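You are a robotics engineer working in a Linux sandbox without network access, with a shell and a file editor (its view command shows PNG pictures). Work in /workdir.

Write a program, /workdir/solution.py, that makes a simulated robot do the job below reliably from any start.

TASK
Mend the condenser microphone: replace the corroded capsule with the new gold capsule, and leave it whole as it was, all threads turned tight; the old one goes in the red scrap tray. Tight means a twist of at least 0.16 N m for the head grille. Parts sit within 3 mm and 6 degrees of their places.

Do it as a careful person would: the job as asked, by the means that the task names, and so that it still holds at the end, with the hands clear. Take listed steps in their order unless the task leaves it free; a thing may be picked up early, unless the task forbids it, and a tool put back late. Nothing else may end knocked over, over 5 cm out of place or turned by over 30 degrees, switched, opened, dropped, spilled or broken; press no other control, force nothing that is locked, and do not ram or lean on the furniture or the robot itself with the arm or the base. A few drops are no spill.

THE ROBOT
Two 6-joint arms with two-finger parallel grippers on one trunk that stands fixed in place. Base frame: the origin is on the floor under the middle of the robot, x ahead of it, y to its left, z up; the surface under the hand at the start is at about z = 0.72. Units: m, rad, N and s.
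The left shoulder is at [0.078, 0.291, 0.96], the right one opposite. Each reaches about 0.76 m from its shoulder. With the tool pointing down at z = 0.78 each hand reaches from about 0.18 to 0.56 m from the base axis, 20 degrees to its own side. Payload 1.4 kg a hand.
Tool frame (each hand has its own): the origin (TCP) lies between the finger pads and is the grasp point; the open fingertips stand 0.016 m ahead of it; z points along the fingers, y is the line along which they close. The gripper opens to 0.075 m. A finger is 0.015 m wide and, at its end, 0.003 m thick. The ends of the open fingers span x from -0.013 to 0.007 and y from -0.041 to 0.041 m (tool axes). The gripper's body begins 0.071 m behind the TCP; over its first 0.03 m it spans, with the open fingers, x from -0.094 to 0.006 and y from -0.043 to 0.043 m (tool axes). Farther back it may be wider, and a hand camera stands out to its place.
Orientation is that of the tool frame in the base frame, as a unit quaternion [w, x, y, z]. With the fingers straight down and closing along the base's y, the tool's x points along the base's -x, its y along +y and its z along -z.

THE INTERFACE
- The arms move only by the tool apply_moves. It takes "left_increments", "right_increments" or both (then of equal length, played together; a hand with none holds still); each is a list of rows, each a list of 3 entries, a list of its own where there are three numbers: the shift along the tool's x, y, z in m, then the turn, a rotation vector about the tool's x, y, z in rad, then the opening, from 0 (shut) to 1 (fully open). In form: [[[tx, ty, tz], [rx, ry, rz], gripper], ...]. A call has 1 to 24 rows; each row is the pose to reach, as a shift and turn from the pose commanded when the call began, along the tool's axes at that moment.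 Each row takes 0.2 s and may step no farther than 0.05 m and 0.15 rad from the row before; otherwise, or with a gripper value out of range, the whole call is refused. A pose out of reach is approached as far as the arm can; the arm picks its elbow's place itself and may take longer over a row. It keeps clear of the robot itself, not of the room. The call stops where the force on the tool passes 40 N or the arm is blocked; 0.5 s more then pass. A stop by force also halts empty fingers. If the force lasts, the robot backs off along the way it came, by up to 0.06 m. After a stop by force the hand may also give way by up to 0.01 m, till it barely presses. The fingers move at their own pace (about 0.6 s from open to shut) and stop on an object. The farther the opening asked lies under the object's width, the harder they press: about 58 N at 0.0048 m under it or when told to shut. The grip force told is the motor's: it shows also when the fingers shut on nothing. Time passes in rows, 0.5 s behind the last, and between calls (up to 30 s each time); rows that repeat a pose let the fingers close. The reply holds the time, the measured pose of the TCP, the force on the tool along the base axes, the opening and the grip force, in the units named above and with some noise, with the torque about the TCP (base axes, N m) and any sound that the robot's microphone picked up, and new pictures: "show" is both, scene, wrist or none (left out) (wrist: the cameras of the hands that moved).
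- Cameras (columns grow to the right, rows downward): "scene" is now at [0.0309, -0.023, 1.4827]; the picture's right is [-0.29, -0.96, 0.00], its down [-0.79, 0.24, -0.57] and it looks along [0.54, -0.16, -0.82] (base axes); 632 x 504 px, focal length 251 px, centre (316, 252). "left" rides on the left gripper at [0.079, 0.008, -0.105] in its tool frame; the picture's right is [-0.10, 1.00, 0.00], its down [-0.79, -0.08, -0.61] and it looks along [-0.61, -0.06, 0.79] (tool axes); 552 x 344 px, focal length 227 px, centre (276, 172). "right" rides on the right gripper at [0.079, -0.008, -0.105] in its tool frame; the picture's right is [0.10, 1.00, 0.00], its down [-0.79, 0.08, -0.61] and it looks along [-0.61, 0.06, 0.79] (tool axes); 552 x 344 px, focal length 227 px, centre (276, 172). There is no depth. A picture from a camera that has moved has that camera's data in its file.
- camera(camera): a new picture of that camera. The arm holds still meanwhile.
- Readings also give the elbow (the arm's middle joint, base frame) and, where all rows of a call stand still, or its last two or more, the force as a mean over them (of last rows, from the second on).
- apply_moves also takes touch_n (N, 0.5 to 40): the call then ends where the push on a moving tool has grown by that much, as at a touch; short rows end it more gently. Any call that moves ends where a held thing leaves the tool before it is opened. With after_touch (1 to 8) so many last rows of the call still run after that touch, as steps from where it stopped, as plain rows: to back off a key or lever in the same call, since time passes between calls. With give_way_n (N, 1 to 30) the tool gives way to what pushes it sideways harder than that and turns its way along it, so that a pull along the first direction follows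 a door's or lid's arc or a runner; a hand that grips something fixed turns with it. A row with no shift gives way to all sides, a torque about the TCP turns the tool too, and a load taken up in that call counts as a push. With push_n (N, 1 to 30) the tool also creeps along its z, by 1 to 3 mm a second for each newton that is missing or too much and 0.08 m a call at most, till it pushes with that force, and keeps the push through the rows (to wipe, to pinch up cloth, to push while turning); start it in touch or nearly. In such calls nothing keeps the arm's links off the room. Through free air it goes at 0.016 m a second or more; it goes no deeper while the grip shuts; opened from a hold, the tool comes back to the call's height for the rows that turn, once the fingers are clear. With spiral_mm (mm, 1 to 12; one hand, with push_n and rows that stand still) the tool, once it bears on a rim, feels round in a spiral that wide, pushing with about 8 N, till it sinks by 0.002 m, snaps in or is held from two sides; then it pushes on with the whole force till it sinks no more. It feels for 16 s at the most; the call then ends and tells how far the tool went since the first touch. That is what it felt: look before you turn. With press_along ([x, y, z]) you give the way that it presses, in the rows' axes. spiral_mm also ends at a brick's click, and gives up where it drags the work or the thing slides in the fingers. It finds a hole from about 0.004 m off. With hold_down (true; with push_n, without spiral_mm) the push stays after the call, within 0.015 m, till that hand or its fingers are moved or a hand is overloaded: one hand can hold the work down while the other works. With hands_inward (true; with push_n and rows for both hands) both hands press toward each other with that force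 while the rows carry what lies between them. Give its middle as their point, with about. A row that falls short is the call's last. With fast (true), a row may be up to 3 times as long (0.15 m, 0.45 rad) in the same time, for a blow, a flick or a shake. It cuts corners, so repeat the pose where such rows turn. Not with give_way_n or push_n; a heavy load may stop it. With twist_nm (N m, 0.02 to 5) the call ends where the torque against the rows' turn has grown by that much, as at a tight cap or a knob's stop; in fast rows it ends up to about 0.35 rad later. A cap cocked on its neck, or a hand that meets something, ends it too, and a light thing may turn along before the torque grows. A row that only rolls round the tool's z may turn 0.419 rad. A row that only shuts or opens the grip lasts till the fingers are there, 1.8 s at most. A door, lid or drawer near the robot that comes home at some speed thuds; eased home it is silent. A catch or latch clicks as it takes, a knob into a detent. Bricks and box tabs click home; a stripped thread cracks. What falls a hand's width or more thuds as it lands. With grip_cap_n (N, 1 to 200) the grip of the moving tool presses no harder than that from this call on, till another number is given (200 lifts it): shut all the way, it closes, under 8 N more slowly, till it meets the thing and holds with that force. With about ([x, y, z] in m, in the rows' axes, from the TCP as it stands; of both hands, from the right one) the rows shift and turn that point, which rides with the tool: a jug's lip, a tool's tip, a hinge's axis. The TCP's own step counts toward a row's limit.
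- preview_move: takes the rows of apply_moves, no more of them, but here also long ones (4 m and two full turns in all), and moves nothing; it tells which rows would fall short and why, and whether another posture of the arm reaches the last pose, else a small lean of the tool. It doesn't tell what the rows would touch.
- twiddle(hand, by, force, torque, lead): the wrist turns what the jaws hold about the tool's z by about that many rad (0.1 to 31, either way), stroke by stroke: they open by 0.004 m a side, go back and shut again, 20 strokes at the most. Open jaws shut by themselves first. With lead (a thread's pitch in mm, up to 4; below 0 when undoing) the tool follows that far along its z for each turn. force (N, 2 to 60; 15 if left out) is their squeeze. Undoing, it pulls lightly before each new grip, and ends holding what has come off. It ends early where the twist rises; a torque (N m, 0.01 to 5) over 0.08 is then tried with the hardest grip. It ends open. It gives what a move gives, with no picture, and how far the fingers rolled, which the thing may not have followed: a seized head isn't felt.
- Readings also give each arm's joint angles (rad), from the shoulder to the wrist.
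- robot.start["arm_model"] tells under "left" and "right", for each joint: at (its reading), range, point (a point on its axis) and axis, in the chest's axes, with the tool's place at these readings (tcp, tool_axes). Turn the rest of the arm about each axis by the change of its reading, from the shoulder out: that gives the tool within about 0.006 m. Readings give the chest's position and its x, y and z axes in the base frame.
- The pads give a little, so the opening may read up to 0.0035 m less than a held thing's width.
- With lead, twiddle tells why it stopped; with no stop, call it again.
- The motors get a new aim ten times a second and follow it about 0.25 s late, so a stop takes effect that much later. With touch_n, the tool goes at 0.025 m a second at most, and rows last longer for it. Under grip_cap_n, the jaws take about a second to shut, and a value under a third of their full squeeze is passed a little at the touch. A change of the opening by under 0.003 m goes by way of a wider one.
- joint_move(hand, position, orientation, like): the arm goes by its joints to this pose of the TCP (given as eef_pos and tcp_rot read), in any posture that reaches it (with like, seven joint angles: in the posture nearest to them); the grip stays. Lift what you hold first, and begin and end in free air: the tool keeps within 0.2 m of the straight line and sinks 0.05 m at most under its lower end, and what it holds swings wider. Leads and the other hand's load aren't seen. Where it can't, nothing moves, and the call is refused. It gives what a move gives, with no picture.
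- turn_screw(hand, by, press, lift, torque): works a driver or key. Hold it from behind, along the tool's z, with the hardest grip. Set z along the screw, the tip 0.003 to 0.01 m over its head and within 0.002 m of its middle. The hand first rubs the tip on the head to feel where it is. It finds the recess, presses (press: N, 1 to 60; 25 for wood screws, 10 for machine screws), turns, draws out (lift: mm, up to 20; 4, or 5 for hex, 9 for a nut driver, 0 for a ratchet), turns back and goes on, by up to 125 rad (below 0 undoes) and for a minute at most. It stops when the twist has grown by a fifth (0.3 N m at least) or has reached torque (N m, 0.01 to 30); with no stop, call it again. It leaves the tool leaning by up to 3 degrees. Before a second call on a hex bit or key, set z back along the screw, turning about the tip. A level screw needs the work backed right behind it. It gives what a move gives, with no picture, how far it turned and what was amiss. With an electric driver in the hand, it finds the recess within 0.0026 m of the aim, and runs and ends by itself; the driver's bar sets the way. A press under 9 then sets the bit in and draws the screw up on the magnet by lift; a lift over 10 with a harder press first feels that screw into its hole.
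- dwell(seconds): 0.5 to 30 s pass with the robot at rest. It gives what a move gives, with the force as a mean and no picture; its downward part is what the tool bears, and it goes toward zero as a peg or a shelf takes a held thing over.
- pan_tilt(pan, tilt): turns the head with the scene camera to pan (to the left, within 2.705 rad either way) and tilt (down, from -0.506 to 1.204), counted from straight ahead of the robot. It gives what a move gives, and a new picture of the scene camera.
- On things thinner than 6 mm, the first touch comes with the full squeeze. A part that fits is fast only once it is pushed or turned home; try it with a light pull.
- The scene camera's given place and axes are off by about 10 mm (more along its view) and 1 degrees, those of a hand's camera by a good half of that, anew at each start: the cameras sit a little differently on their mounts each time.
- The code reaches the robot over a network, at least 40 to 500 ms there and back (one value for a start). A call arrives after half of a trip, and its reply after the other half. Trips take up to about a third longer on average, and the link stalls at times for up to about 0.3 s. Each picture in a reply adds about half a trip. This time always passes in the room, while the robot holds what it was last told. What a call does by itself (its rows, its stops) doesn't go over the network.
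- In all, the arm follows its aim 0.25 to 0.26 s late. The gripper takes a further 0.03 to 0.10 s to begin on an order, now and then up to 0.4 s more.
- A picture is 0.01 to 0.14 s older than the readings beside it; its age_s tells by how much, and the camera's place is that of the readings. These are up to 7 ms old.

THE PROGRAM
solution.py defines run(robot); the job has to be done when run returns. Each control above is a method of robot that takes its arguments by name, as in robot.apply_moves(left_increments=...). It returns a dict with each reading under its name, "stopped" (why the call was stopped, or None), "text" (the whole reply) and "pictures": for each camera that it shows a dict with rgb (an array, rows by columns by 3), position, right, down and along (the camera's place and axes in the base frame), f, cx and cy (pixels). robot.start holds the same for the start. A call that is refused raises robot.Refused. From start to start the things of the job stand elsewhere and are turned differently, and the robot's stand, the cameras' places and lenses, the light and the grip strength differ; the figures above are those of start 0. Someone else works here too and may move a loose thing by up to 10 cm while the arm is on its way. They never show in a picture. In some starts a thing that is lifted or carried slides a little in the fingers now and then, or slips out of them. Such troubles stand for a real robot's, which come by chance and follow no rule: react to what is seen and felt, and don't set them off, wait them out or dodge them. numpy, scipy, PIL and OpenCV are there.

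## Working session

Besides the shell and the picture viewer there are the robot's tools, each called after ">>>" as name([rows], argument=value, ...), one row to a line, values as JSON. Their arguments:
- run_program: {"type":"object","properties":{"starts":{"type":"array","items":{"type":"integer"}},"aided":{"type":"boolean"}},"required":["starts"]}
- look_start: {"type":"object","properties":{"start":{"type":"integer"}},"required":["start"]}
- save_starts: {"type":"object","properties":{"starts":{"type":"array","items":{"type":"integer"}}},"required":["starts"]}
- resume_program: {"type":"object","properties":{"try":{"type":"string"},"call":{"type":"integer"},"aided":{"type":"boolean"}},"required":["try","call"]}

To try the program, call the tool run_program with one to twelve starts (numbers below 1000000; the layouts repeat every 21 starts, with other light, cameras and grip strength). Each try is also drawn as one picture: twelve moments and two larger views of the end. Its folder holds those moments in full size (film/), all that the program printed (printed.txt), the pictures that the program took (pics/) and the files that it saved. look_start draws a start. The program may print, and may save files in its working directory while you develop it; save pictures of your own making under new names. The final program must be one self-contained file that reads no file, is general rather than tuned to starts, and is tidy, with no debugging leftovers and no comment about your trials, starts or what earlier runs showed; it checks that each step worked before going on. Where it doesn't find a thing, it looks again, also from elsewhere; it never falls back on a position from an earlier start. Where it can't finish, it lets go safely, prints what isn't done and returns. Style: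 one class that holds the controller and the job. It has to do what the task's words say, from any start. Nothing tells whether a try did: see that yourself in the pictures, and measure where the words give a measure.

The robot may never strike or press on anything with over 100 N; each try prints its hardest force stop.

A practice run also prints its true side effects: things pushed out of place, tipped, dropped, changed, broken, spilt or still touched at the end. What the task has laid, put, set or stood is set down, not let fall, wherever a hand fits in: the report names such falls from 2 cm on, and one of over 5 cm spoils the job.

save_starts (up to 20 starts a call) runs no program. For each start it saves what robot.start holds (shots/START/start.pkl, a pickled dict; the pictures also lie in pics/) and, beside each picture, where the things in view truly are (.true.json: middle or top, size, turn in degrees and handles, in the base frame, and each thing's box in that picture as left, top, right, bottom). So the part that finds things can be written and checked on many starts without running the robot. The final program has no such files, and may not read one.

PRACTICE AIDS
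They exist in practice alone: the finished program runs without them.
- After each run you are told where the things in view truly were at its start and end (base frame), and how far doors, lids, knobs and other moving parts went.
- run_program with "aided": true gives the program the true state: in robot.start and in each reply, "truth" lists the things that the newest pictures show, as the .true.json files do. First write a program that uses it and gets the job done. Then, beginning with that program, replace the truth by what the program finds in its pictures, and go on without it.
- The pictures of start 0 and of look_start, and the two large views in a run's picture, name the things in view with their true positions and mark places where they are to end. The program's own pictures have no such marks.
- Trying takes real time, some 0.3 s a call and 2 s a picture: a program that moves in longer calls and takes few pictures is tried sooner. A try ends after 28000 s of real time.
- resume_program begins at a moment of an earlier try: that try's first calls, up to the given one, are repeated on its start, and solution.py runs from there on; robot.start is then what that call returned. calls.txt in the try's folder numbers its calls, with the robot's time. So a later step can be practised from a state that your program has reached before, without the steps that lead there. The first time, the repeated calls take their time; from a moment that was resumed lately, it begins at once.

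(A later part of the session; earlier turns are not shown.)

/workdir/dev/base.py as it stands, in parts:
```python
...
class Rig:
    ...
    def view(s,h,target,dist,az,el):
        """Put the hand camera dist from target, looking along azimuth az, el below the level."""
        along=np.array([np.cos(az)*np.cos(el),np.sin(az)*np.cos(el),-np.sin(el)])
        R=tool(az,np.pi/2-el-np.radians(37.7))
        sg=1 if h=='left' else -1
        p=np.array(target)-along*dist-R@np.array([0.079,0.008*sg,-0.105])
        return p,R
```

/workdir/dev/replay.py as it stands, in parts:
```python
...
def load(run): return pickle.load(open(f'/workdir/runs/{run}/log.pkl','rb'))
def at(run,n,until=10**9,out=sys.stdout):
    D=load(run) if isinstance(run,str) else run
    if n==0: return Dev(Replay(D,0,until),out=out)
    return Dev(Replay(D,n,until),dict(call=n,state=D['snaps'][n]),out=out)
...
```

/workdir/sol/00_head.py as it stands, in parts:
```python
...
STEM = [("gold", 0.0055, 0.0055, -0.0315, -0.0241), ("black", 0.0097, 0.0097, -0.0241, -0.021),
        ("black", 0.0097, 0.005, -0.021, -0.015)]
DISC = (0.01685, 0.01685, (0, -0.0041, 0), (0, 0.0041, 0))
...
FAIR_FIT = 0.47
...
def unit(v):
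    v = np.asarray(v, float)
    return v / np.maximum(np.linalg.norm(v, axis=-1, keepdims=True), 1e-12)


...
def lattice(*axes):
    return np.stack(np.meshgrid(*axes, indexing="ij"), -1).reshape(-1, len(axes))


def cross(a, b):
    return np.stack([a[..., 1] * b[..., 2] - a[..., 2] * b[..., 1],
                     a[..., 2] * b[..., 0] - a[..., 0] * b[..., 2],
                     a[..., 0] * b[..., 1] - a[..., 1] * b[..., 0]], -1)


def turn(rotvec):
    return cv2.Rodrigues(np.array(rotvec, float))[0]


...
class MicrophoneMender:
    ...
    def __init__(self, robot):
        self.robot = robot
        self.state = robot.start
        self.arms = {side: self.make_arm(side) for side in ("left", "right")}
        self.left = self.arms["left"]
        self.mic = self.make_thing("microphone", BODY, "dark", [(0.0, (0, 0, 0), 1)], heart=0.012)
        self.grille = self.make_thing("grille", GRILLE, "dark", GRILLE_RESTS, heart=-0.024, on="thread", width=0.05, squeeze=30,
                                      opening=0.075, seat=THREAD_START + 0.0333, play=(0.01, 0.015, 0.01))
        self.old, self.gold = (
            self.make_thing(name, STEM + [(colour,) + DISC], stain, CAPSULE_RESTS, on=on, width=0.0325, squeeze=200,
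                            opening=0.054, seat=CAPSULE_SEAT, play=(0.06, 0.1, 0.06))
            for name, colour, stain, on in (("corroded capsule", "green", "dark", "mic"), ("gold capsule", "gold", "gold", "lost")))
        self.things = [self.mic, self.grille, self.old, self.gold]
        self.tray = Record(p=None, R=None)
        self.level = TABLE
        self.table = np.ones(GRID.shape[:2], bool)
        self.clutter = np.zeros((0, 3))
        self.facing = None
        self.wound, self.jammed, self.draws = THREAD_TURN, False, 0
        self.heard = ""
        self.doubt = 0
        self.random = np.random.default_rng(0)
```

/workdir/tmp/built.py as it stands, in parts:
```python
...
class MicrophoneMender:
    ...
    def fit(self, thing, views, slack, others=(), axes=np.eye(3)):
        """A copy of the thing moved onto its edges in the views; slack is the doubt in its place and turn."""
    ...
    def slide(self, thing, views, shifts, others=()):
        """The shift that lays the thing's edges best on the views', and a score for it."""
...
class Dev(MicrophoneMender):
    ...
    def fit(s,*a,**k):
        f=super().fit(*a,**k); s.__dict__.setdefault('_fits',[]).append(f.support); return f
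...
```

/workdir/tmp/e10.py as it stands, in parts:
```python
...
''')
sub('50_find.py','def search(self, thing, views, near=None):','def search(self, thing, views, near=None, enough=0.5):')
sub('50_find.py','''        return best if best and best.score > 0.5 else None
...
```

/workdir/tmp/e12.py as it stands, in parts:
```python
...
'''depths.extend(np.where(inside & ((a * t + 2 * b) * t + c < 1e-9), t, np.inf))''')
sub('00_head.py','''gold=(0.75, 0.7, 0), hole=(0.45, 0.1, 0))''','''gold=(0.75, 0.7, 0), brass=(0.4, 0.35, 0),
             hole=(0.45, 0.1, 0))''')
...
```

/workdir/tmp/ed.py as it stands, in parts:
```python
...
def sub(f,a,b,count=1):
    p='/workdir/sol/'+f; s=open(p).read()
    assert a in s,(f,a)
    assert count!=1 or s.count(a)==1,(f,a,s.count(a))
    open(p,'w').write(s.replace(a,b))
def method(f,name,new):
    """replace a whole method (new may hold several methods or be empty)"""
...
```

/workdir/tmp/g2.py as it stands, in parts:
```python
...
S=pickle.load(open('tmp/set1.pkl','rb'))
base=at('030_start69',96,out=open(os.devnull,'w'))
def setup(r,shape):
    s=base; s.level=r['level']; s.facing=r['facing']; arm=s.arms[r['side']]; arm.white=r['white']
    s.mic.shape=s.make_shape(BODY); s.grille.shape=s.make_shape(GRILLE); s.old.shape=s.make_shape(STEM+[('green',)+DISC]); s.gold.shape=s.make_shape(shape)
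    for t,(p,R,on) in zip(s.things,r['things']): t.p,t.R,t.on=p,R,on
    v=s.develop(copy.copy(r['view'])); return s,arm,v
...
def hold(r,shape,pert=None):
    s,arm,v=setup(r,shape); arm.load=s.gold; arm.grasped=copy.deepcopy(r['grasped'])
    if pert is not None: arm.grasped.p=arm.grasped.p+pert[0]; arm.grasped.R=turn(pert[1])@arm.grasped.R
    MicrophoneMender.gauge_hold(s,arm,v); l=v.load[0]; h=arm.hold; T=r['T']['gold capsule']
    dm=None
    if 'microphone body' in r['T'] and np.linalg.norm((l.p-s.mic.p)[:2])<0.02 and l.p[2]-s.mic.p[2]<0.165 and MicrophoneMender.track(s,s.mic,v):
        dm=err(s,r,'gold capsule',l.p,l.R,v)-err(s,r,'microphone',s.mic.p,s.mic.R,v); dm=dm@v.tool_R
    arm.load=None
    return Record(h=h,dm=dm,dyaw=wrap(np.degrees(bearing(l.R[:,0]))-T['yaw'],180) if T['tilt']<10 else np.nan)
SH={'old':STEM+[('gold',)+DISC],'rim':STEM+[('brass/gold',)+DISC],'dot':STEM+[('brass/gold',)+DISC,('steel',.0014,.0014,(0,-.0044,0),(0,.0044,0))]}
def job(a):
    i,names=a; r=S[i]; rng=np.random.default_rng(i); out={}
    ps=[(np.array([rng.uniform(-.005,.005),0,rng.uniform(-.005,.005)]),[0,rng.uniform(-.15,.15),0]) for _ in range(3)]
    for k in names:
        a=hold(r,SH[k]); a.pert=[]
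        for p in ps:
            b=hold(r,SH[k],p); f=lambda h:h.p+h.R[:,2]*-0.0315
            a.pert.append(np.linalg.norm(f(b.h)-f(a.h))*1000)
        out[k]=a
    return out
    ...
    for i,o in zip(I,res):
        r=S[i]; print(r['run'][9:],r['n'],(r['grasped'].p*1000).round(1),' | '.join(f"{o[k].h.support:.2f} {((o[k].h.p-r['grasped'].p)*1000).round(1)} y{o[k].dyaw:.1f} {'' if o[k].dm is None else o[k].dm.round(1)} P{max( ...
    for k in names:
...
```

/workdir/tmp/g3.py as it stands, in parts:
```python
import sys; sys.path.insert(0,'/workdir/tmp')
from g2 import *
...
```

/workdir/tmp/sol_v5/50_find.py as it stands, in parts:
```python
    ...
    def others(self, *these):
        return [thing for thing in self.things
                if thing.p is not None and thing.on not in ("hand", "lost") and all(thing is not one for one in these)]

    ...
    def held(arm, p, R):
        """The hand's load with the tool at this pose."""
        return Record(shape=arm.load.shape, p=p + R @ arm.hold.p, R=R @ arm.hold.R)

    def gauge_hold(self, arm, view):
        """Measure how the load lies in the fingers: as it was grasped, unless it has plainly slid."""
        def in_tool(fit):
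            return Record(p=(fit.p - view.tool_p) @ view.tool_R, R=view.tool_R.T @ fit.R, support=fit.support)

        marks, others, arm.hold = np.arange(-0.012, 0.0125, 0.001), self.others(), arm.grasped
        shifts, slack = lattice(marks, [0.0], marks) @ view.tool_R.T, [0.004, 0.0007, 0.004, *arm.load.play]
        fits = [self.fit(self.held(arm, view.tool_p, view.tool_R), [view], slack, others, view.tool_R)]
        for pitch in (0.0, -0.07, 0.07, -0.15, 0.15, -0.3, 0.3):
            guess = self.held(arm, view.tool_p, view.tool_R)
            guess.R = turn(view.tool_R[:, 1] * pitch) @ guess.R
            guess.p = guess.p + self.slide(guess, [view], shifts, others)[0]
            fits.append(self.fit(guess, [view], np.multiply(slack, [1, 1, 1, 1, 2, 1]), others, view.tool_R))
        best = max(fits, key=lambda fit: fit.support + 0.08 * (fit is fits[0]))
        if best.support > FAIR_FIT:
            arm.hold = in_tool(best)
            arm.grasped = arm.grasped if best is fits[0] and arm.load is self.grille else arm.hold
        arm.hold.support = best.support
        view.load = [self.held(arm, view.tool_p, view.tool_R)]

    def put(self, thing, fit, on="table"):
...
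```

```bash
cd /workdir; cat > tmp/e13.py <<'E'
import sys; sys.path.insert(0,'/workdir/tmp')
from ed import *
method('50_find.py','gauge_hold','''
    def gauge_hold(self, arm, view):
        """Measure how the load lies in the fingers: as it was grasped, unless it has plainly slid."""
        marks, others, arm.hold = np.arange(-0.012, 0.0125, 0.001), self.others(), arm.grasped
        grasped, across = self.held(arm, view.tool_p, view.tool_R), view.tool_R[:, 1]
        ahead = unit(cross(across, grasped.R[:, 2]))
        axes = np.c_[ahead, across, cross(ahead, across)]
        shifts, slack = lattice(marks, [0.0], marks) @ view.tool_R.T, [0.004, 0.0007, 0.004, *arm.load.play]
        fits = [self.fit(grasped, [view], slack, others, axes)]
        for pitch in (0.0, -0.07, 0.07, -0.15, 0.15, -0.3, 0.3):
            guess = Record(shape=grasped.shape, p=grasped.p, R=turn(across * pitch) @ grasped.R)
            guess.p = guess.p + self.slide(guess, [view], shifts, others)[0]
            fits.append(self.fit(guess, [view], np.multiply(slack, [1, 1, 1, 1, 2, 1]), others, axes))
        best = max(fits, key=lambda fit: fit.support + 0.08 * (fit is fits[0]))
        if best.support > FAIR_FIT:
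            arm.hold = Record(p=(best.p - view.tool_p) @ view.tool_R, R=view.tool_R.T @ best.R)
            arm.grasped = arm.grasped if best is fits[0] else arm.hold
        arm.hold.support = best.support
        view.load = [self.held(arm, view.tool_p, view.tool_R)]
''')
sub('00_head.py','play=(0.06, 0.1, 0.06)','play=(0.06, 0.1, 0.012)')
sub('00_head.py','("gold capsule", "gold", "gold", "lost")','("gold capsule", "brass/gold", "gold", "lost")')
E
python tmp/e13.py
python - <<'E'
s=open('/workdir/tmp/g2.py').read()
s=s.replace("base=at(","""first=None
for r in S:
    if r['kind']!='hold' and r['name']!='microphone': first=None
    if r['kind']=='hold':
        first=first or r['grasped']; r['grasped']=first
base=at(""")
s=s.replace("def setup(r,shape):","base.gold.play=base.old.play=(0.06,0.1,0.012)\ndef setup(r,shape):")
s=s.replace("def job(a):","""for k,rad in (('r2',.01665),('r3',.01645)):
    SH[k]=STEM+[('brass/gold',rad,rad)+DISC[2:]]
SH['d2']=SH['r2']+SH['dot'][-1:]
def job(a):""")
s=s.replace("        r=S[i]; print(","        r=S[i]; os.environ.get('V') and print(")
open('/workdir/tmp/g2.py','w').write(s)
E
time V=1 OMP_NUM_THREADS=1 python tmp/g2.py rim r2 r3 d2 | sed 's/  */ /g' > tmp/g2.out; tail -4 tmp/g2.out; grep "\] P" tmp/g2.out | cut -c1-250
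```

```text
rim sup [0.65 0.74 0.82] dm [-0.91 0.24 0.75] [1.18 0.79 1.52] yaw -0.1 0.7 pert [0.3 1. 1.5 2.3 4.9]
r2 sup [0.66 0.76 0.83] dm [-0.49 0.32 0.2 ] [1.17 0.79 1.5 ] yaw -0.1 0.7 pert [0.3 1.1 1.6 1.8 4.1]
r3 sup [0.67 0.76 0.83] dm [-0.18 0.34 -0.23] [1.19 0.76 1.56] yaw -0.1 0.8 pert [0.4 1.2 2. 2.4 8.7]
d2 sup [0.65 0.72 0.79] dm [-0.47 0.3 0.16] [1.21 0.81 1.35] yaw -0.1 0.7 pert [0.3 1. 1.7 2. 4.8]
21 111 [-0.1 -0.7 4.7] 0.89 [ 0.9 0.6 -0.7] y-0.1 [-1.4 -0.7 -0.1] P1.3 | 0.87 [ 1.2 0.7 -1.1] y-0.1 [-1.1 -0.6 -0.5] P1.0 | 0.86 [ 1.5 0.6 -1.6] y-0.1 [-0.7 -0.6 -1. ] P0.6 | 0.78 [ 1.2 0.6 -1.2] y-0.1 [-1. -0.6 -0.6] P0.4
35 105 [-4. -0.1 11.9] 0.65 [-1. 0.1 2.2] y1.1 [-2.3 2.4 5.5] P3.7 | 0.66 [-0.7 0.1 1.5] y1.1 [-1.9 2.3 4.8] P1.7 | 0.67 [-0.3 -0. 0.8] y1.1 [-1.6 2.3 4.1] P1.0 | 0.76 [ 1.6 0.3 -4. ] y1.2 [ 0. 2.5 -0.1] P0.3
40 113 [-0.5 0. 3.6] 0.86 [-0.1 0.1 -0. ] y-0.1 [-2.2 -0.2 0.7] P0.2 | 0.87 [ 0.5 0.2 -0.9] y-0.2 [-1.7 -0.2 -0.2] P0.2 | 0.89 [ 0.6 0.2 -1.2] y-0.2 [-1.6 -0.1 -0.5] P0.3 | 0.83 [ 0.5 0.2 -0.8] y-0.2 [-1.7 -0.2 -0.2] P0.1
48 123 [-3.2 0.1 3.7] 0.73 [-0.9 -0.2 0.7] y-1.1 [-2.5 -0.2 2.5] P1.0 | 0.73 [-0.5 -0.2 0.1] y-1.4 [-2.1 -0.2 1.9] P0.9 | 0.68 [ 0. -0.2 -0.6] y-1.5 [-1.6 -0.1 1.2] P0.6 | 0.65 [-0.5 -0.2 0.1] y-1.4 [-2.1 -0.2 1.9] P1.0
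49 122 [-2.7 -0.8 3.2] 0.84 [ 1.6 0.6 -2.1] y-0.6 [ 0.5 0.5 -1.1] P2.4 | 0.82 [ 1.9 0.6 -2.5] y-0.6 [ 0.8 0.6 -1.6] P1.5 | 0.79 [ 2.1 0.6 -3. ] y-0.6 [ 1.1 0.6 -2. ] P1.8 | 0.77 [ 1.8 0.6 -2.4] y-0.6 [ 0.8 0.6 -1.5] P0.8
49 135 [-2.7 -0.8 3.2] 0.87 [ 1.6 0.6 -2. ] y-0.0 [ 0.9 0.4 -0.5] P0.6 | 0.85 [ 1.8 0.6 -2.4] y-0.0 [ 1.1 0.4 -0.9] P0.3 | 0.82 [ 2. 0.6 -2.8] y-0.1 [ 1.4 0.5 -1.4] P0.4 | 0.80 [ 1.8 0.6 -2.4] y-0.0 [ 1.2 0.4 -1. ] P0.4
49 148 [-2.7 -0.8 3.2] 0.83 [ 1.8 0.6 -2.2] y-0.2 [ 1.4 0.4 -1.3] P2.0 | 0.82 [ 1.9 0.7 -2.5] y-0.2 [ 1.5 0.4 -1.6] P1.8 | 0.78 [ 2.2 0.7 -3. ] y-0.2 [ 1.8 0.5 -2.1] P1.1 | 0.75 [ 2. 0.6 -2.6] y-0.2 [ 1.6 0.4 -1.7] P1.3
49 152 [-2.7 -0.8 3.2] 0.82 [ 1.7 0.6 -2.1] y0.3 [ 0.6 0.2 -0.6] P2.6 | 0.81 [ 1.9 0.6 -2.5] y0.2 [ 0.8 0.3 -1. ] P1.9 | 0.76 [ 2.2 0.7 -3. ] y0.2 [ 1.2 0.3 -1.5] P2.1 | 0.75 [ 2. 0.6 -2.6] y0.3 [ 0.9 0.2 -1.1] P2.3
54 95 [-2.3 -0.4 3.4] 0.80 [ 0.2 0.2 -0.6] y0.7 [-1.3 1.1 0.6] P1.5 | 0.80 [0.2 0.1 0.2] y0.7 [-1.4 1.1 1.5] P1.8 | 0.80 [ 0.9 0.2 -0.8] y0.7 [-0.8 1.1 0.5] P1.3 | 0.82 [0.3 0.1 0.1] y0.7 [-1.4 1.1 1.4] P0.5
58 93 [ 0. -0.1 4.8] 0.79 [-0.7 0.1 0.3] y-0.2 [-1.4 0.5 1.1] P0.7 | 0.80 [-0.1 0.2 -0.6] y-0.2 [-0.9 0.6 0.3] P0.3 | 0.81 [ 0.6 0.3 -1.7] y-0.2 [-0.2 0.7 -0.8] P0.6 | 0.78 [-0. 0.2 -0.7] y-0.2 [-0.8 0.6 0.2] P1.1
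58 122 [-2.6 0.1 3.1] 0.76 [-1. -0.3 1.2] y1.1 [-2. 0.7 2.5] P0.7 | 0.77 [-0.7 -0.2 0.7] y1.0 [-1.7 0.8 2. ] P0.3 | 0.75 [-0.3 -0.1 0.1] y1.1 [-1.3 0.9 1.4] P0.7 | 0.72 [-0.6 -0.2 0.7] y1.0 [-1.7 0.8 2. ] P1.3
59 100 [-2.4 -0.6 8.8] 0.79 [ 0.2 0.6 -0.3] y0.6 [ 0. -1.2 -0.3] P1.9 | 0.81 [ 0.8 0.6 -1.2] y0.5 [ 0.5 -1.1 -1.1] P1.8 | 0.80 [ 1.2 0.7 -1.9] y0.5 [ 1. -1. -1.9] P2.0 | 0.77 [ 0.8 0.6 -1.2] y0.5 [ 0.6 -1.1 -1.2] P2.0
64 99 [-1.5 -0.4 4.3] 0.75 [ 0.1 0.3 -0. ] y0.9 [-2. 0.6 1.1] P1.3 | 0.85 [ 1.6 0.7 -1.1] y0.8 [-1. 0.8 0.2] P2.2 | 0.80 [0.5 0.4 0.5] y0.8 [-1.8 0.6 1.7] P2.8 | 0.81 [0. 0.4 1.4] y0.9 [-2.4 0.6 2.6] P1.8
68 138 [-2.4 0.8 3.2] 0.79 [ 0.3 -0.5 -0.2] y-1.4 [-0.4 0.1 0.5] P0.3 | 0.83 [ 1. -0.3 -1.1] y-1.4 [ 0.2 0.3 -0.3] P0.3 | 0.85 [ 1.6 -0.1 -1.8] y-1.5 [ 0.8 0.4 -1. ] P0.5 | 0.79 [ 1. -0.3 -1.1] y-1.4 [ 0.2 0.3 -0.3] P0.3
68 176 [-1.8 -1. 3.7] 0.82 [-0.1 1. -0.3] y-0.0 [-1.1 0.2 1. ] P0.8 | 0.81 [ 0.4 1.2 -0.9] y-0.0 [-0.6 0.3 0.3] P0.8 | 0.81 [ 0.8 1.3 -1.5] y-0.0 [-0.2 0.4 -0.3] P2.6 | 0.76 [ 0.4 1.1 -0.9] y-0.0 [-0.6 0.3 0.3] P0.9
68 186 [-1.8 -1. 3.7] 0.72 [-0.1 1. -0.2] y-0.4 [-0.9 0.1 1.3] P0.4 | 0.71 [ 0.4 1.2 -0.9] y-0.4 [-0.3 0.2 0.7] P0.5 | 0.71 [ 0.9 1.3 -1.6] y-0.4 [ 0.2 0.3 -0.1] P0.6 | 0.67 [ 0.4 1.1 -0.9] y-0.4 [-0.3 0.2 0.7] P0.2
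74 99 [-2.3 1.2 3.6] 0.83 [ 0.2 -1.1 -0.2] y-0.5 [-1.6 -0.6 0.9] P0.6 | 0.84 [ 0.5 -1. -0.7] y-0.6 [-1.2 -0.5 0.4] P0.7 | 0.84 [ 0.8 -0.9 -1.3] y-0.5 [-0.9 -0.4 -0.1] P0.6 | 0.77 [ 0.5 -1. -0.7] y-0.6 [-1.2 -0.5 0.4] P0.7
78 190 [-3.5 0.6 3.4] 0.68 [ 0.4 -0.5 -0.1] y0.5 [-0.2 0.5 0.9] P1.1 | 0.78 [ 1.9 -0. -1.3] y0.2 [ 0.8 0.9 -0.1] P1.5 | 0.79 [ 1.8 -0.2 -1.2] y0.3 [ 0.8 0.7 -0. ] P1.8 | 0.78 [ 1.6 -0.1 -0.8] y0.4 [0.5 0.8 0.4] P0.8
82 148 [-2.8 -0.4 3.2] 0.79 [-0.9 0.5 1.2] y1.0 [-3. -1.1 1.7] P0.3 | 0.79 [-0.6 0.6 0.7] y1.0 [-2.6 -1. 1.1] P0.3 | 0.78 [-0.1 0.6 -0.1] y1.1 [-2.2 -0.9 0.4] P0.3 | 0.72 [-0.6 0.6 0.7] y1.0 [-2.7 -1. 1.2] P0.3
84 97 [-2.2 0.9 5.5] 0.86 [ 1.4 -0.9 -1.8] y0.4 [ 0.1 -0.6 -0.5] P4.9 | 0.82 [ 1.6 -0.8 -2.2] y0.4 [ 0.3 -0.6 -0.9] P3.6 | 0.84 [ 1.8 -0.8 -2.5] y0.4 [ 0.6 -0.6 -1.2] P2.0 | 0.75 [ 1.7 -0.9 -2.3] y0.5 [ 0.4 -0.6 -1. ] P3.0
87 132 [-3.4 -1.4 3. ] 0.74 [1.2 1.1 0.8] y-0.2 [-1.4 0.7 1.9] P0.8 | 0.77 [ 1.7 1.2 -0. ] y-0.2 [-0.9 0.8 1.2] P1.4 | 0.78 [2. 1.1 0.7] y-0.2 [-0.9 0.7 2. ] P2.4 | 0.78 [1.6 1.1 1.5] y-0.3 [-1.4 0.7 2.8] P4.8
89 128 [-1.4 1.4 3.9] 0.83 [ 1. -1.1 -1.2] y-1.1 [ 0.2 1.3 -1.3] P0.3 | 0.83 [ 1.6 -1.1 -2.1] y-1.1 [ 0.7 1.4 -2.1] P0.3 | 0.86 [ 2.1 -1. -2.7] y-1.2 [ 1.1 1.4 -2.6] P0.7 | 0.84 [ 1.7 -1.1 -2.2] y-1.1 [ 0.8 1.4 -2.1] P1.3
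real	2m26.615s
user	4m38.098s
sys	0m6.482s
```

```bash
cd /workdir && wc -l sol/*.py && cat sol/00_head.py sol/10_kin.py sol/20_motion.py
```

```text
  157 sol/00_head.py
   86 sol/10_kin.py
  147 sol/20_motion.py
  157 sol/30_calib.py
  174 sol/40_fit.py
  272 sol/50_find.py
  218 sol/60_plan.py
  461 sol/70_job.py
 1672 total
"""Mend the condenser microphone: swap its corroded capsule for the gold one."""
from types import SimpleNamespace as Record

import cv2
import numpy as np
from scipy import ndimage
from scipy.optimize import least_squares
from scipy.spatial import cKDTree
from scipy.spatial.transform import Rotation

UP = np.array([0.0, 0.0, 1.0])
TABLE = 0.72
FULL_OPEN = 0.075
JOINTS = [0, 1, 3, 4, 5, 6]
# How far friction lets each joint rest from its command (rad).
FRICTION = np.array([0.008, 0.025, 0.024, 0.027, 0.019, 0.017])
STIFFNESS = np.array([75.0, 75.0, 75.0, 10.0, 10.0, 10.0])
SHOULDER, ROLL = np.eye(6)[1], np.eye(6)[5]
# Signs with which the joints' dithers largely cancel at the tool.
DITHER = np.array([1, 1, -1, 1, 1, 1])
FINGERTIP = np.array([0.003, 0.0395, 0.016])
# Tool poses (x, y, z, yaw, lean) of the left hand for its calibration; mirrored for the right.
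SURVEY = [(0.27, 0.22, 0.97, -0.2, 0.15), (0.30, 0.05, 0.99, -0.3, 0.5), (0.36, 0.03, 0.97, 0.6, 0.3),
          (0.46, 0.08, 0.99, 0.1, 0.65), (0.47, 0.16, 0.97, -0.6, 0.4), (0.36, 0.20, 1.05, -0.9, 0.7),
          (0.35, 0.14, 0.98, 0.1, 0.75), (0.32, 0.28, 1.05, 0.5, 0.7), (0.43, 0.30, 0.97, 0.4, 0.3),
          (0.48, 0.36, 0.99, -0.3, 0.7), (0.42, 0.42, 0.97, -0.9, 0.35), (0.30, 0.42, 0.98, -0.7, 0.6),
          (0.25, 0.45, 0.98, 0.0, 0.2)]
LOOKOUTS = [[SURVEY[0], SURVEY[2], SURVEY[10]], [(0.3, 0.1, 0.96, 1.0, 0.1), (0.3, 0.4, 0.96, -1.3, 0.0), SURVEY[1]],
            [SURVEY[4], SURVEY[8], SURVEY[12]]]
# The wrist rolls about a line this far beside the TCP, so the grille is turned there.
ROLL_AXIS = np.array([-0.044, 0.0, -0.009])

# Outline of one finger, y counted from its pad, and of the gripper's body (tool axes).
FINGER = np.array([(0.005, 0, 0.016), (0.005, 0.003, 0.016), (-0.003, 0, 0.016), (0.006, 0.017, -0.045),
                   (0.006, 0.028, -0.066), (-0.02, 0, -0.003), (-0.094, 0, -0.07)])
PALM = np.array([(x, y, z) for x in (-0.094, 0.008) for y in (-0.046, 0.046) for z in (-0.11, -0.063)])

# Brightness, yellowness and glitter of the surfaces, the table's being (1, 0, 0).
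TONES = dict(table=(1.0, 0, 0), black=(0.33, 0, 0), green=(0.36, 0, 0), mesh=(0.4, 0, 0), steel=(0.85, 0, 0),
             band=(0.7, 0, 0), dome=(0.9, 0, 1), white=(1.05, 0, 0), gold=(0.75, 0.7, 0), brass=(0.4, 0.35, 0),
             hole=(0.45, 0.1, 0))
# Things are made of frustums: surface (or side/ends), radius at each end, and the ends (a number is a height on the axis).
BODY = [("black", 0.0458, 0.0458, 0.0023, 0.0138), ("black", 0.0302, 0.0302, 0.0138, 0.0407),
        ("steel", 0.026, 0.026, 0.0407, 0.098), ("black", 0.0262, 0.0262, 0.0824, 0.086),
        ("gold", 0.0227, 0.0227, 0.098, 0.1037), ("gold", 0.0227, 0.0222, 0.1037, 0.1049),
        ("white", 0.0113, 0.0113, 0.1049, 0.113), ("hole", 0.0064, 0.0064, 0.113, 0.1131)]
# Corners of the knob on the microphone's side, with x toward its front.
KNOB = np.array([(x, y, z) for x in (-0.008, 0.008) for y in (0.046, 0.058) for z in (0.027, 0.043)])
GRILLE = [("band", 0.0265, 0.0265, -0.0333, -0.0196), ("mesh", 0.0265, 0.0263, -0.0196, 0.0215),
          ("band", 0.0263, 0.0258, 0.0215, 0.0307), ("dome", 0.0258, 0.0258, 0.0307, 0.0308)]
STEM = [("gold", 0.0055, 0.0055, -0.0315, -0.0241), ("black", 0.0097, 0.0097, -0.0241, -0.021),
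        ("black", 0.0097, 0.005, -0.021, -0.015)]
DISC = (0.01685, 0.01685, (0, -0.0041, 0), (0, 0.0041, 0))
# Heights over the table of the middles of the screwed-down grille and of the seated capsule's disc.
GRILLE_SEAT, CAPSULE_SEAT = 0.1313, 0.1378
WHOLE = BODY[:4] + [(name, first, last, low + GRILLE_SEAT, high + GRILLE_SEAT) for name, first, last, low, high in GRILLE]
# Ways to rest on the table: height of the thing's origin, its tilt, and how many headings look different.
CAPSULE_RESTS = [(0.0317, (0, 0, 0), 8), (0.0063, (1.70, 0, 0), 16), (0.01685, (0, 1.21, 0), 16)]
GRILLE_RESTS = [(0.0333, (0, 0, 0), 1), (0.0265, (np.pi / 2, 0, 0), 16), (0.0333, (np.pi, 0, 0), 1)]
# The height of the grille's foot where it meets the boss, and where it sits on the start of the thread.
BOSS_TOP, THREAD_START = 0.105, 0.1033
SOCKET_TOP, THREAD_TURN = 0.113, 6 * np.pi
# Twists (N m): one that counts as tight, with a margin over what is asked, and one that only the thread's end bears.
TIGHT, DEAD_STOP = 0.25, 0.55
# The microphone's weight (N), and the farthest from the shoulder that the wrist stands upright over it with ease.
MIC_WEIGHT, EASY_REACH = 11.5, 0.493
TRAY = np.array([0.13, 0.11, 0.025])

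# The share of a thing's edges that a picture must show for the thing to count as seen.
FAIR_FIT = 0.47
CELL = 0.004
GRID = np.stack(np.meshgrid(np.arange(0.16, 0.8, CELL), np.arange(-0.56, 0.68, CELL), [0.0], indexing="ij"), -1)[:, :, 0]


def unit(v):
    v = np.asarray(v, float)
    return v / np.maximum(np.linalg.norm(v, axis=-1, keepdims=True), 1e-12)


def wrap(angle, period=2 * np.pi):
    return (angle + period / 2) % period - period / 2


def ramp(value, zero, one):
    return np.clip((value - zero) / (one - zero), 0, 1)


def lattice(*axes):
    return np.stack(np.meshgrid(*axes, indexing="ij"), -1).reshape(-1, len(axes))


def cross(a, b):
    return np.stack([a[..., 1] * b[..., 2] - a[..., 2] * b[..., 1],
                     a[..., 2] * b[..., 0] - a[..., 0] * b[..., 2],
                     a[..., 0] * b[..., 1] - a[..., 1] * b[..., 0]], -1)


def turn(rotvec):
    return cv2.Rodrigues(np.array(rotvec, float))[0]


def rotvec_of(matrix):
    return Rotation.from_matrix(matrix).as_rotvec()


def heading(angle):
    return np.array([np.cos(angle), np.sin(angle), 0.0])


def bearing(v):
    return np.arctan2(v[1], v[0])


def wires(corners, count=5):
    """Points along all lines between the corners."""
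    return np.vstack([np.linspace(a, b, count) for i, a in enumerate(corners) for b in corners[:i]])


def tool_axes(yaw, lean=0.0, roll=0.0):
    """Fingers down, leaning by lean toward the heading yaw; the camera trails on the other side."""
    return turn([0, 0, yaw]) @ turn([0, -lean, 0]) @ np.diag([-1.0, 1.0, -1.0]) @ turn([0, 0, roll])


FINGER_WIRES, PALM_WIRES = wires(FINGER), wires(PALM, 4)


class MicrophoneMender:
    """Controller for the two soft arms, and the repair job done with them."""

    class Trouble(Exception):
        """The job cannot go on."""

    class Setback(Trouble):
        """A step went wrong; what is known has been updated, and it may be tried again."""

    def __init__(self, robot):
        self.robot = robot
        self.state = robot.start
        self.arms = {side: self.make_arm(side) for side in ("left", "right")}
        self.left = self.arms["left"]
        self.mic = self.make_thing("microphone", BODY, "dark", [(0.0, (0, 0, 0), 1)], heart=0.012)
        self.grille = self.make_thing("grille", GRILLE, "dark", GRILLE_RESTS, heart=-0.024, on="thread", width=0.05, squeeze=30,
                                      opening=0.075, seat=THREAD_START + 0.0333, play=(0.01, 0.015, 0.01))
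        self.old, self.gold = (
            self.make_thing(name, STEM + [(colour,) + DISC], stain, CAPSULE_RESTS, on=on, width=0.0325, squeeze=200,
                            opening=0.054, seat=CAPSULE_SEAT, play=(0.06, 0.1, 0.012))
            for name, colour, stain, on in (("corroded capsule", "green", "dark", "mic"), ("gold capsule", "brass/gold", "gold", "lost")))
        self.things = [self.mic, self.grille, self.old, self.gold]
        self.tray = Record(p=None, R=None)
        self.level = TABLE
        self.table = np.ones(GRID.shape[:2], bool)
        self.clutter = np.zeros((0, 3))
        self.facing = None
        self.wound, self.jammed, self.draws = THREAD_TURN, False, 0
        self.heard = ""
        self.doubt = 0
        self.random = np.random.default_rng(0)

    # ------------------------------------------------------------------ kinematics

    def make_arm(self, side):
        start = self.robot.start
        model = start["arm_model"][side]
        chest, axes = np.array(start["chest position"]), np.array(start["chest axes"]).T
        arm = Record(
            side=side,
            at=np.array(model["at"])[JOINTS],
            limits=np.array(model["range"])[JOINTS],
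            points=np.array(model["point"])[JOINTS] @ axes.T + chest,
            axes=unit(np.array(model["axis"])[JOINTS] @ axes.T),
            tcp=axes @ model["tcp"] + chest,
            tcp_axes=Rotation.from_matrix(axes @ np.array(model["tool_axes"]).T).as_matrix(),
            offsets=np.zeros(6),
            shift=np.zeros(3),
            droop=np.array([0, -0.005, -0.006, 0, 0, 0]),
            calibrated=False,
            jolted=False,
            load=None,
            grip=min(1.0, start[side + "_width"] / FULL_OPEN))
        picture = start["pictures"][side]
        p, R = self.read_pose(arm, start)
        arm.camera_at = R.T @ (picture["position"] - p)
        arm.camera_axes = Rotation.from_matrix(R.T @ self.picture_axes(picture)).as_matrix()
        arm.command = self.joints(arm, start)
        return arm

    @staticmethod
    def picture_axes(picture):
        return np.array([picture["right"], picture["down"], picture["along"]]).T

    @staticmethod
    def read_pose(arm, reply):
        w, x, y, z = reply[arm.side + "_tcp_rot"]
        return np.array(reply[arm.side + "_eef_pos"]), Rotation.from_quat([x, y, z, w]).as_matrix()

    @staticmethod
    def chain(arm, q):
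        """Tool pose, Jacobian and joint places for the given joint angles."""
        R, t = np.eye(3), np.zeros(3)
        places, axes = np.empty((6, 3)), np.empty((6, 3))
        for i in range(6):
            places[i], axes[i] = R @ arm.points[i] + t, R @ arm.axes[i]
            R = R @ turn(arm.axes[i] * (q[i] - arm.at[i]))
            t = places[i] - R @ arm.points[i]
        p = R @ arm.tcp + t
        return p, R @ arm.tcp_axes, np.vstack([cross(axes, p - places).T, axes.T]), places

    def joints(self, arm, reply=None):
        """Joint readings, sharpened with the finer reading of the tool pose."""
        reply = reply or self.state
        q = np.array(reply[arm.side + "_joint angles"])[JOINTS]
        p, R, J, _ = self.chain(arm, q)
        p_read, R_read = self.read_pose(arm, reply)
        weight = np.repeat([5.0, 0.75], 3)
        Jw = J * weight[:, None]
        gap = weight * np.r_[p_read - p, rotvec_of(R_read @ R.T)]
        return q + np.linalg.solve(Jw.T @ Jw + np.eye(6), Jw.T @ gap)

    def pose(self, arm, q=None):
        """Where the tool truly is at these joint readings (by default the present ones)."""
        p, R = self.chain(arm, (self.joints(arm) if q is None else q) + arm.offsets)[:2]
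        return p + arm.shift, R

    def solve(self, arm, p, R, seed=None, margin=0.04):
        """Joint readings that truly put the tool at this pose, or None."""
        if seed is None:
            swing = bearing(p - arm.points[0]) - bearing(arm.tcp - arm.points[0])
            seed = [arm.at[0] + swing * arm.axes[0, 2], 1.0, 1.5, 0.4, 1.57, 0.0]
        q = np.array(seed, float)
        weight = np.repeat([1.0, 0.2], 3)
        for _ in range(40):
            p_now, R_now, J, _ = self.chain(arm, q + arm.offsets)
            gap = weight * np.r_[p - arm.shift - p_now, cv2.Rodrigues(R @ R_now.T)[0].ravel()]
            if np.abs(gap).max() < 2e-5:
                return q
            Jw = J * weight[:, None]
            step = np.linalg.solve(Jw.T @ Jw + 1e-5 * np.eye(6), Jw.T @ gap)
            moved = np.clip(q + step * min(1.0, 0.5 / np.abs(step).max()),
                            arm.limits[:, 0] + margin, arm.limits[:, 1] - margin)
            if np.abs(moved - q).max() < 1e-5:
                break
            q = moved
        return None

    # ------------------------------------------------------------------ motion

    def call(self, name, **arguments):
        reply = getattr(self.robot, name)(**arguments)
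        if "left_eef_pos" in reply:
            self.state = reply
        self.heard += str(reply.get("heard", ""))
        return reply

    def play(self, arm, path, grip=None, show=None, **options):
        """Command these joint angles row by row. grip is one opening, or one for each row."""
        grips = np.broadcast_to(arm.grip if grip is None else grip, len(path))
        path = np.clip(path, arm.limits[:, 0] + 0.003, arm.limits[:, 1] - 0.003)
        longest = np.array([0.045, 0.14]) * (3 if options.get("fast") else 1)
        steps, about = [], np.array(options.get("about", np.zeros(3)))
        for before, q, opening in zip(np.vstack([arm.command, path]), path, grips):
            speed = self.chain(arm, (before + q) / 2)[2] @ (q - before)
            count = 1 + int(np.max(np.linalg.norm(speed.reshape(2, 3), axis=1) / longest))
            steps += [(part, float(opening)) for part in np.linspace(before, q, count + 1)[1:]]
        while steps:
            p0, R0 = self.chain(arm, arm.command)[:2]
            rows = []
            for q, opening in steps[:24]:
                p, R = self.chain(arm, q)[:2]
                rows.append([(R0.T @ (p + R @ about - p0) - about).tolist(), rotvec_of(R0.T @ R).tolist(), opening])
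            steps = steps[24:]
            if show and not steps:
                options["show"] = show
            reply = self.call("apply_moves", **{arm.side + "_increments": rows}, **options)
            arm.command, arm.grip = q, opening
            halted = reply["stopped"] or any("out of reach" in key for key in reply)
            if halted:
                arm.command, arm.jolted = self.joints(arm), "twist_nm" not in options
            if arm.load and (reply[arm.side + "_width"] < 0.004 or "left the tool" in str(halted)):
                thing, arm.load = arm.load, None
                thing.p, thing.on = None, "lost"
                raise self.Setback(f"the {thing.name} slipped out of the fingers")
            if halted and "twist_nm" in options:
                break
            if halted:
                raise self.Setback(f"the {arm.side} arm was stopped: {reply['stopped']}")
        return reply

    def sweep(self, arm, corners, step=0.035):
        """Rows along a joint path from the present command, eased at both ends."""
        corners = np.vstack([arm.command, corners])
        lengths = [0.0]
        for a, b in zip(corners, corners[1:]):
            speeds = [self.chain(arm, a + (b - a) * t)[2] @ (b - a) for t in (0.0, 0.5, 1.0)]
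            lengths.append(1e-6 + max(max(np.linalg.norm(v[:3]) / step, np.linalg.norm(v[3:]) / (3.5 * step)) for v in speeds))
        along = np.cumsum(lengths)
        pace = np.ones(int(along[-1]) + 3)
        pace[[0, -1]] = 0.5
        marks = np.cumsum(pace) / pace.sum() * along[-1]
        return np.array([np.interp(marks, along, column) for column in corners.T]).T

    def travel(self, arm, corners, step=0.035, hold=2, **options):
        path = self.sweep(arm, corners, step)
        return self.play(arm, np.vstack([path] + [path[-1]] * hold), **options)

    def shake_in(self, arm, q, chosen=1):
        """Come to rest at a command with a fading dither, which takes the chosen joints' friction out."""
        sizes = np.linspace(1.5, 0.7, 20) * np.tile([1, 1, -1, -1], 5)
        self.play(arm, [q + FRICTION * DITHER * chosen * size for size in sizes] + [q, q], fast=True)

    def settle(self, arm, q, tolerance=0.001, tries=3):
        """Bring the joint readings to q."""
        for _ in range(tries):
            self.shake_in(arm, q + arm.droop)
            miss = q - self.joints(arm)
            arm.droop = np.clip(arm.droop + 0.6 * miss, -0.05, 0.05)
            gap = self.chain(arm, q)[2] @ miss
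            if np.linalg.norm(gap[:3] * [1, 1, 0.4]) < tolerance and np.linalg.norm(gap[3:]) < 8 * tolerance:
                break

    def glide(self, arm, path, hold=2, **options):
        """Follow joint readings closely, each joint led by its own friction."""
        path = np.vstack([self.joints(arm), path])
        lead = 0.9 * FRICTION * np.tanh(np.diff(path, axis=0) / 0.002)
        rows = path[1:] + arm.droop + lead
        return self.play(arm, np.vstack([rows] + [rows[-1]] * hold + [path[-1] + arm.droop]), **options)

    def set_grip(self, arm, width, force=None, **options):
        if force:
            options["grip_cap_n"] = force
        return self.play(arm, [arm.command] * (4 if width == 0 else 2), np.clip(width / FULL_OPEN, 0, 1), **options)

    def way_out(self, arm, q, rise, pivot=np.zeros(3), spacing=0.01, upward=False):
        """Joint readings that lift a load, or draw the empty hand back; it leans about the pivot to spare its reach."""
        p, R = self.pose(arm, q)
        way = UP if upward or arm.load else -R[:, 2]
        pivot = self.foot(arm) if arm.load else pivot
        lean = np.r_[0, 0, 0, unit(cross(p - arm.points[0], UP))]
        low, high = np.minimum(arm.limits[:, 0] + 0.04, q), np.maximum(arm.limits[:, 1] - 0.04, q)
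        low[2], path = min(0.8, q[2]), [q]
        for height in np.linspace(0, rise, 2 + int(rise / spacing))[1:]:
            for _ in range(3):
                p_now, R_now, J, _ = self.chain(arm, q + arm.offsets)
                J[:3] += cross(J[3:].T, R_now @ pivot).T
                gap = np.r_[p + way * height + (R - R_now) @ pivot - arm.shift - p_now, rotvec_of(R @ R_now.T)]
                step, tip = np.linalg.solve(J.T @ J + 1e-7 * np.eye(6), J.T @ np.c_[gap, lean]).T
                needs = (np.clip(q + step, low, high) - q - step) / (tip + 1e-9)
                q = np.clip(q + step + tip * np.clip(needs[2:4].max(), 0, 0.5), low, high)
            path.append(q)

    @staticmethod
    def foot(arm):
        """The middle of the load's lower end, in the tool's axes."""
        return arm.hold.p + arm.hold.R[:, 2] * arm.load.shape.skin[:, 2].min()

    def lever(self, arm, q):
        """How far the tool sinks for each radian of the shoulder."""
        return -self.chain(arm, q)[2][2, 1]

    def lower(self, arm, depth):
        """Sink by the shoulder alone, so that the other joints stay where friction holds them."""
        q = self.joints(arm)
        start, end = (arm.command + SHOULDER * (q[1] + arm.droop[1] + lead - arm.command[1])
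                      for lead in (0.7 * FRICTION[1], FRICTION[1] + depth / self.lever(arm, q)))
        self.play(arm, np.vstack([np.linspace(start, end, 2 + int(depth / 0.003)), end]))

    def press(self, arm, force):
        """Push straight down with about this force on what the tool rests on."""
        q = self.joints(arm)
        give = -force * self.chain(arm, q)[2][2] / STIFFNESS
        end = q + arm.droop + give + SHOULDER * FRICTION
        self.play(arm, np.vstack([np.linspace(arm.command, end, 6)[1:], end]))

    def wiggle(self, arm):
        """Stir the tool round in a small spiral by the wrist."""
        centre, angles = arm.command, np.arange(20) * np.pi / 3
        sizes = FRICTION[3:5] + np.linspace(0.003, 0.018, 20)[:, None]
        rows = np.tile(centre, (22, 1))
        rows[:20, 3:5] += sizes * np.c_[np.cos(angles), np.sin(angles)]
        self.play(arm, rows, fast=True)

    def feel_round(self, arm):
        """The robot's own spiral search; a touch after it makes the command known again."""
        rows = arm.side + "_increments"
        if not self.call("apply_moves", **{rows: [[[0, 0, 0], [0, 0, 0], arm.grip]] * 3}, push_n=4, spiral_mm=5)["stopped"]:
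            self.call("apply_moves", **{rows: [[[0, 0, 0.004 * k], [0, 0, 0], arm.grip] for k in range(1, 9)]}, touch_n=0.5)
        arm.command = self.joints(arm)

    def relax(self, arm):
        self.play(arm, [self.joints(arm) + arm.droop] * 2)
```

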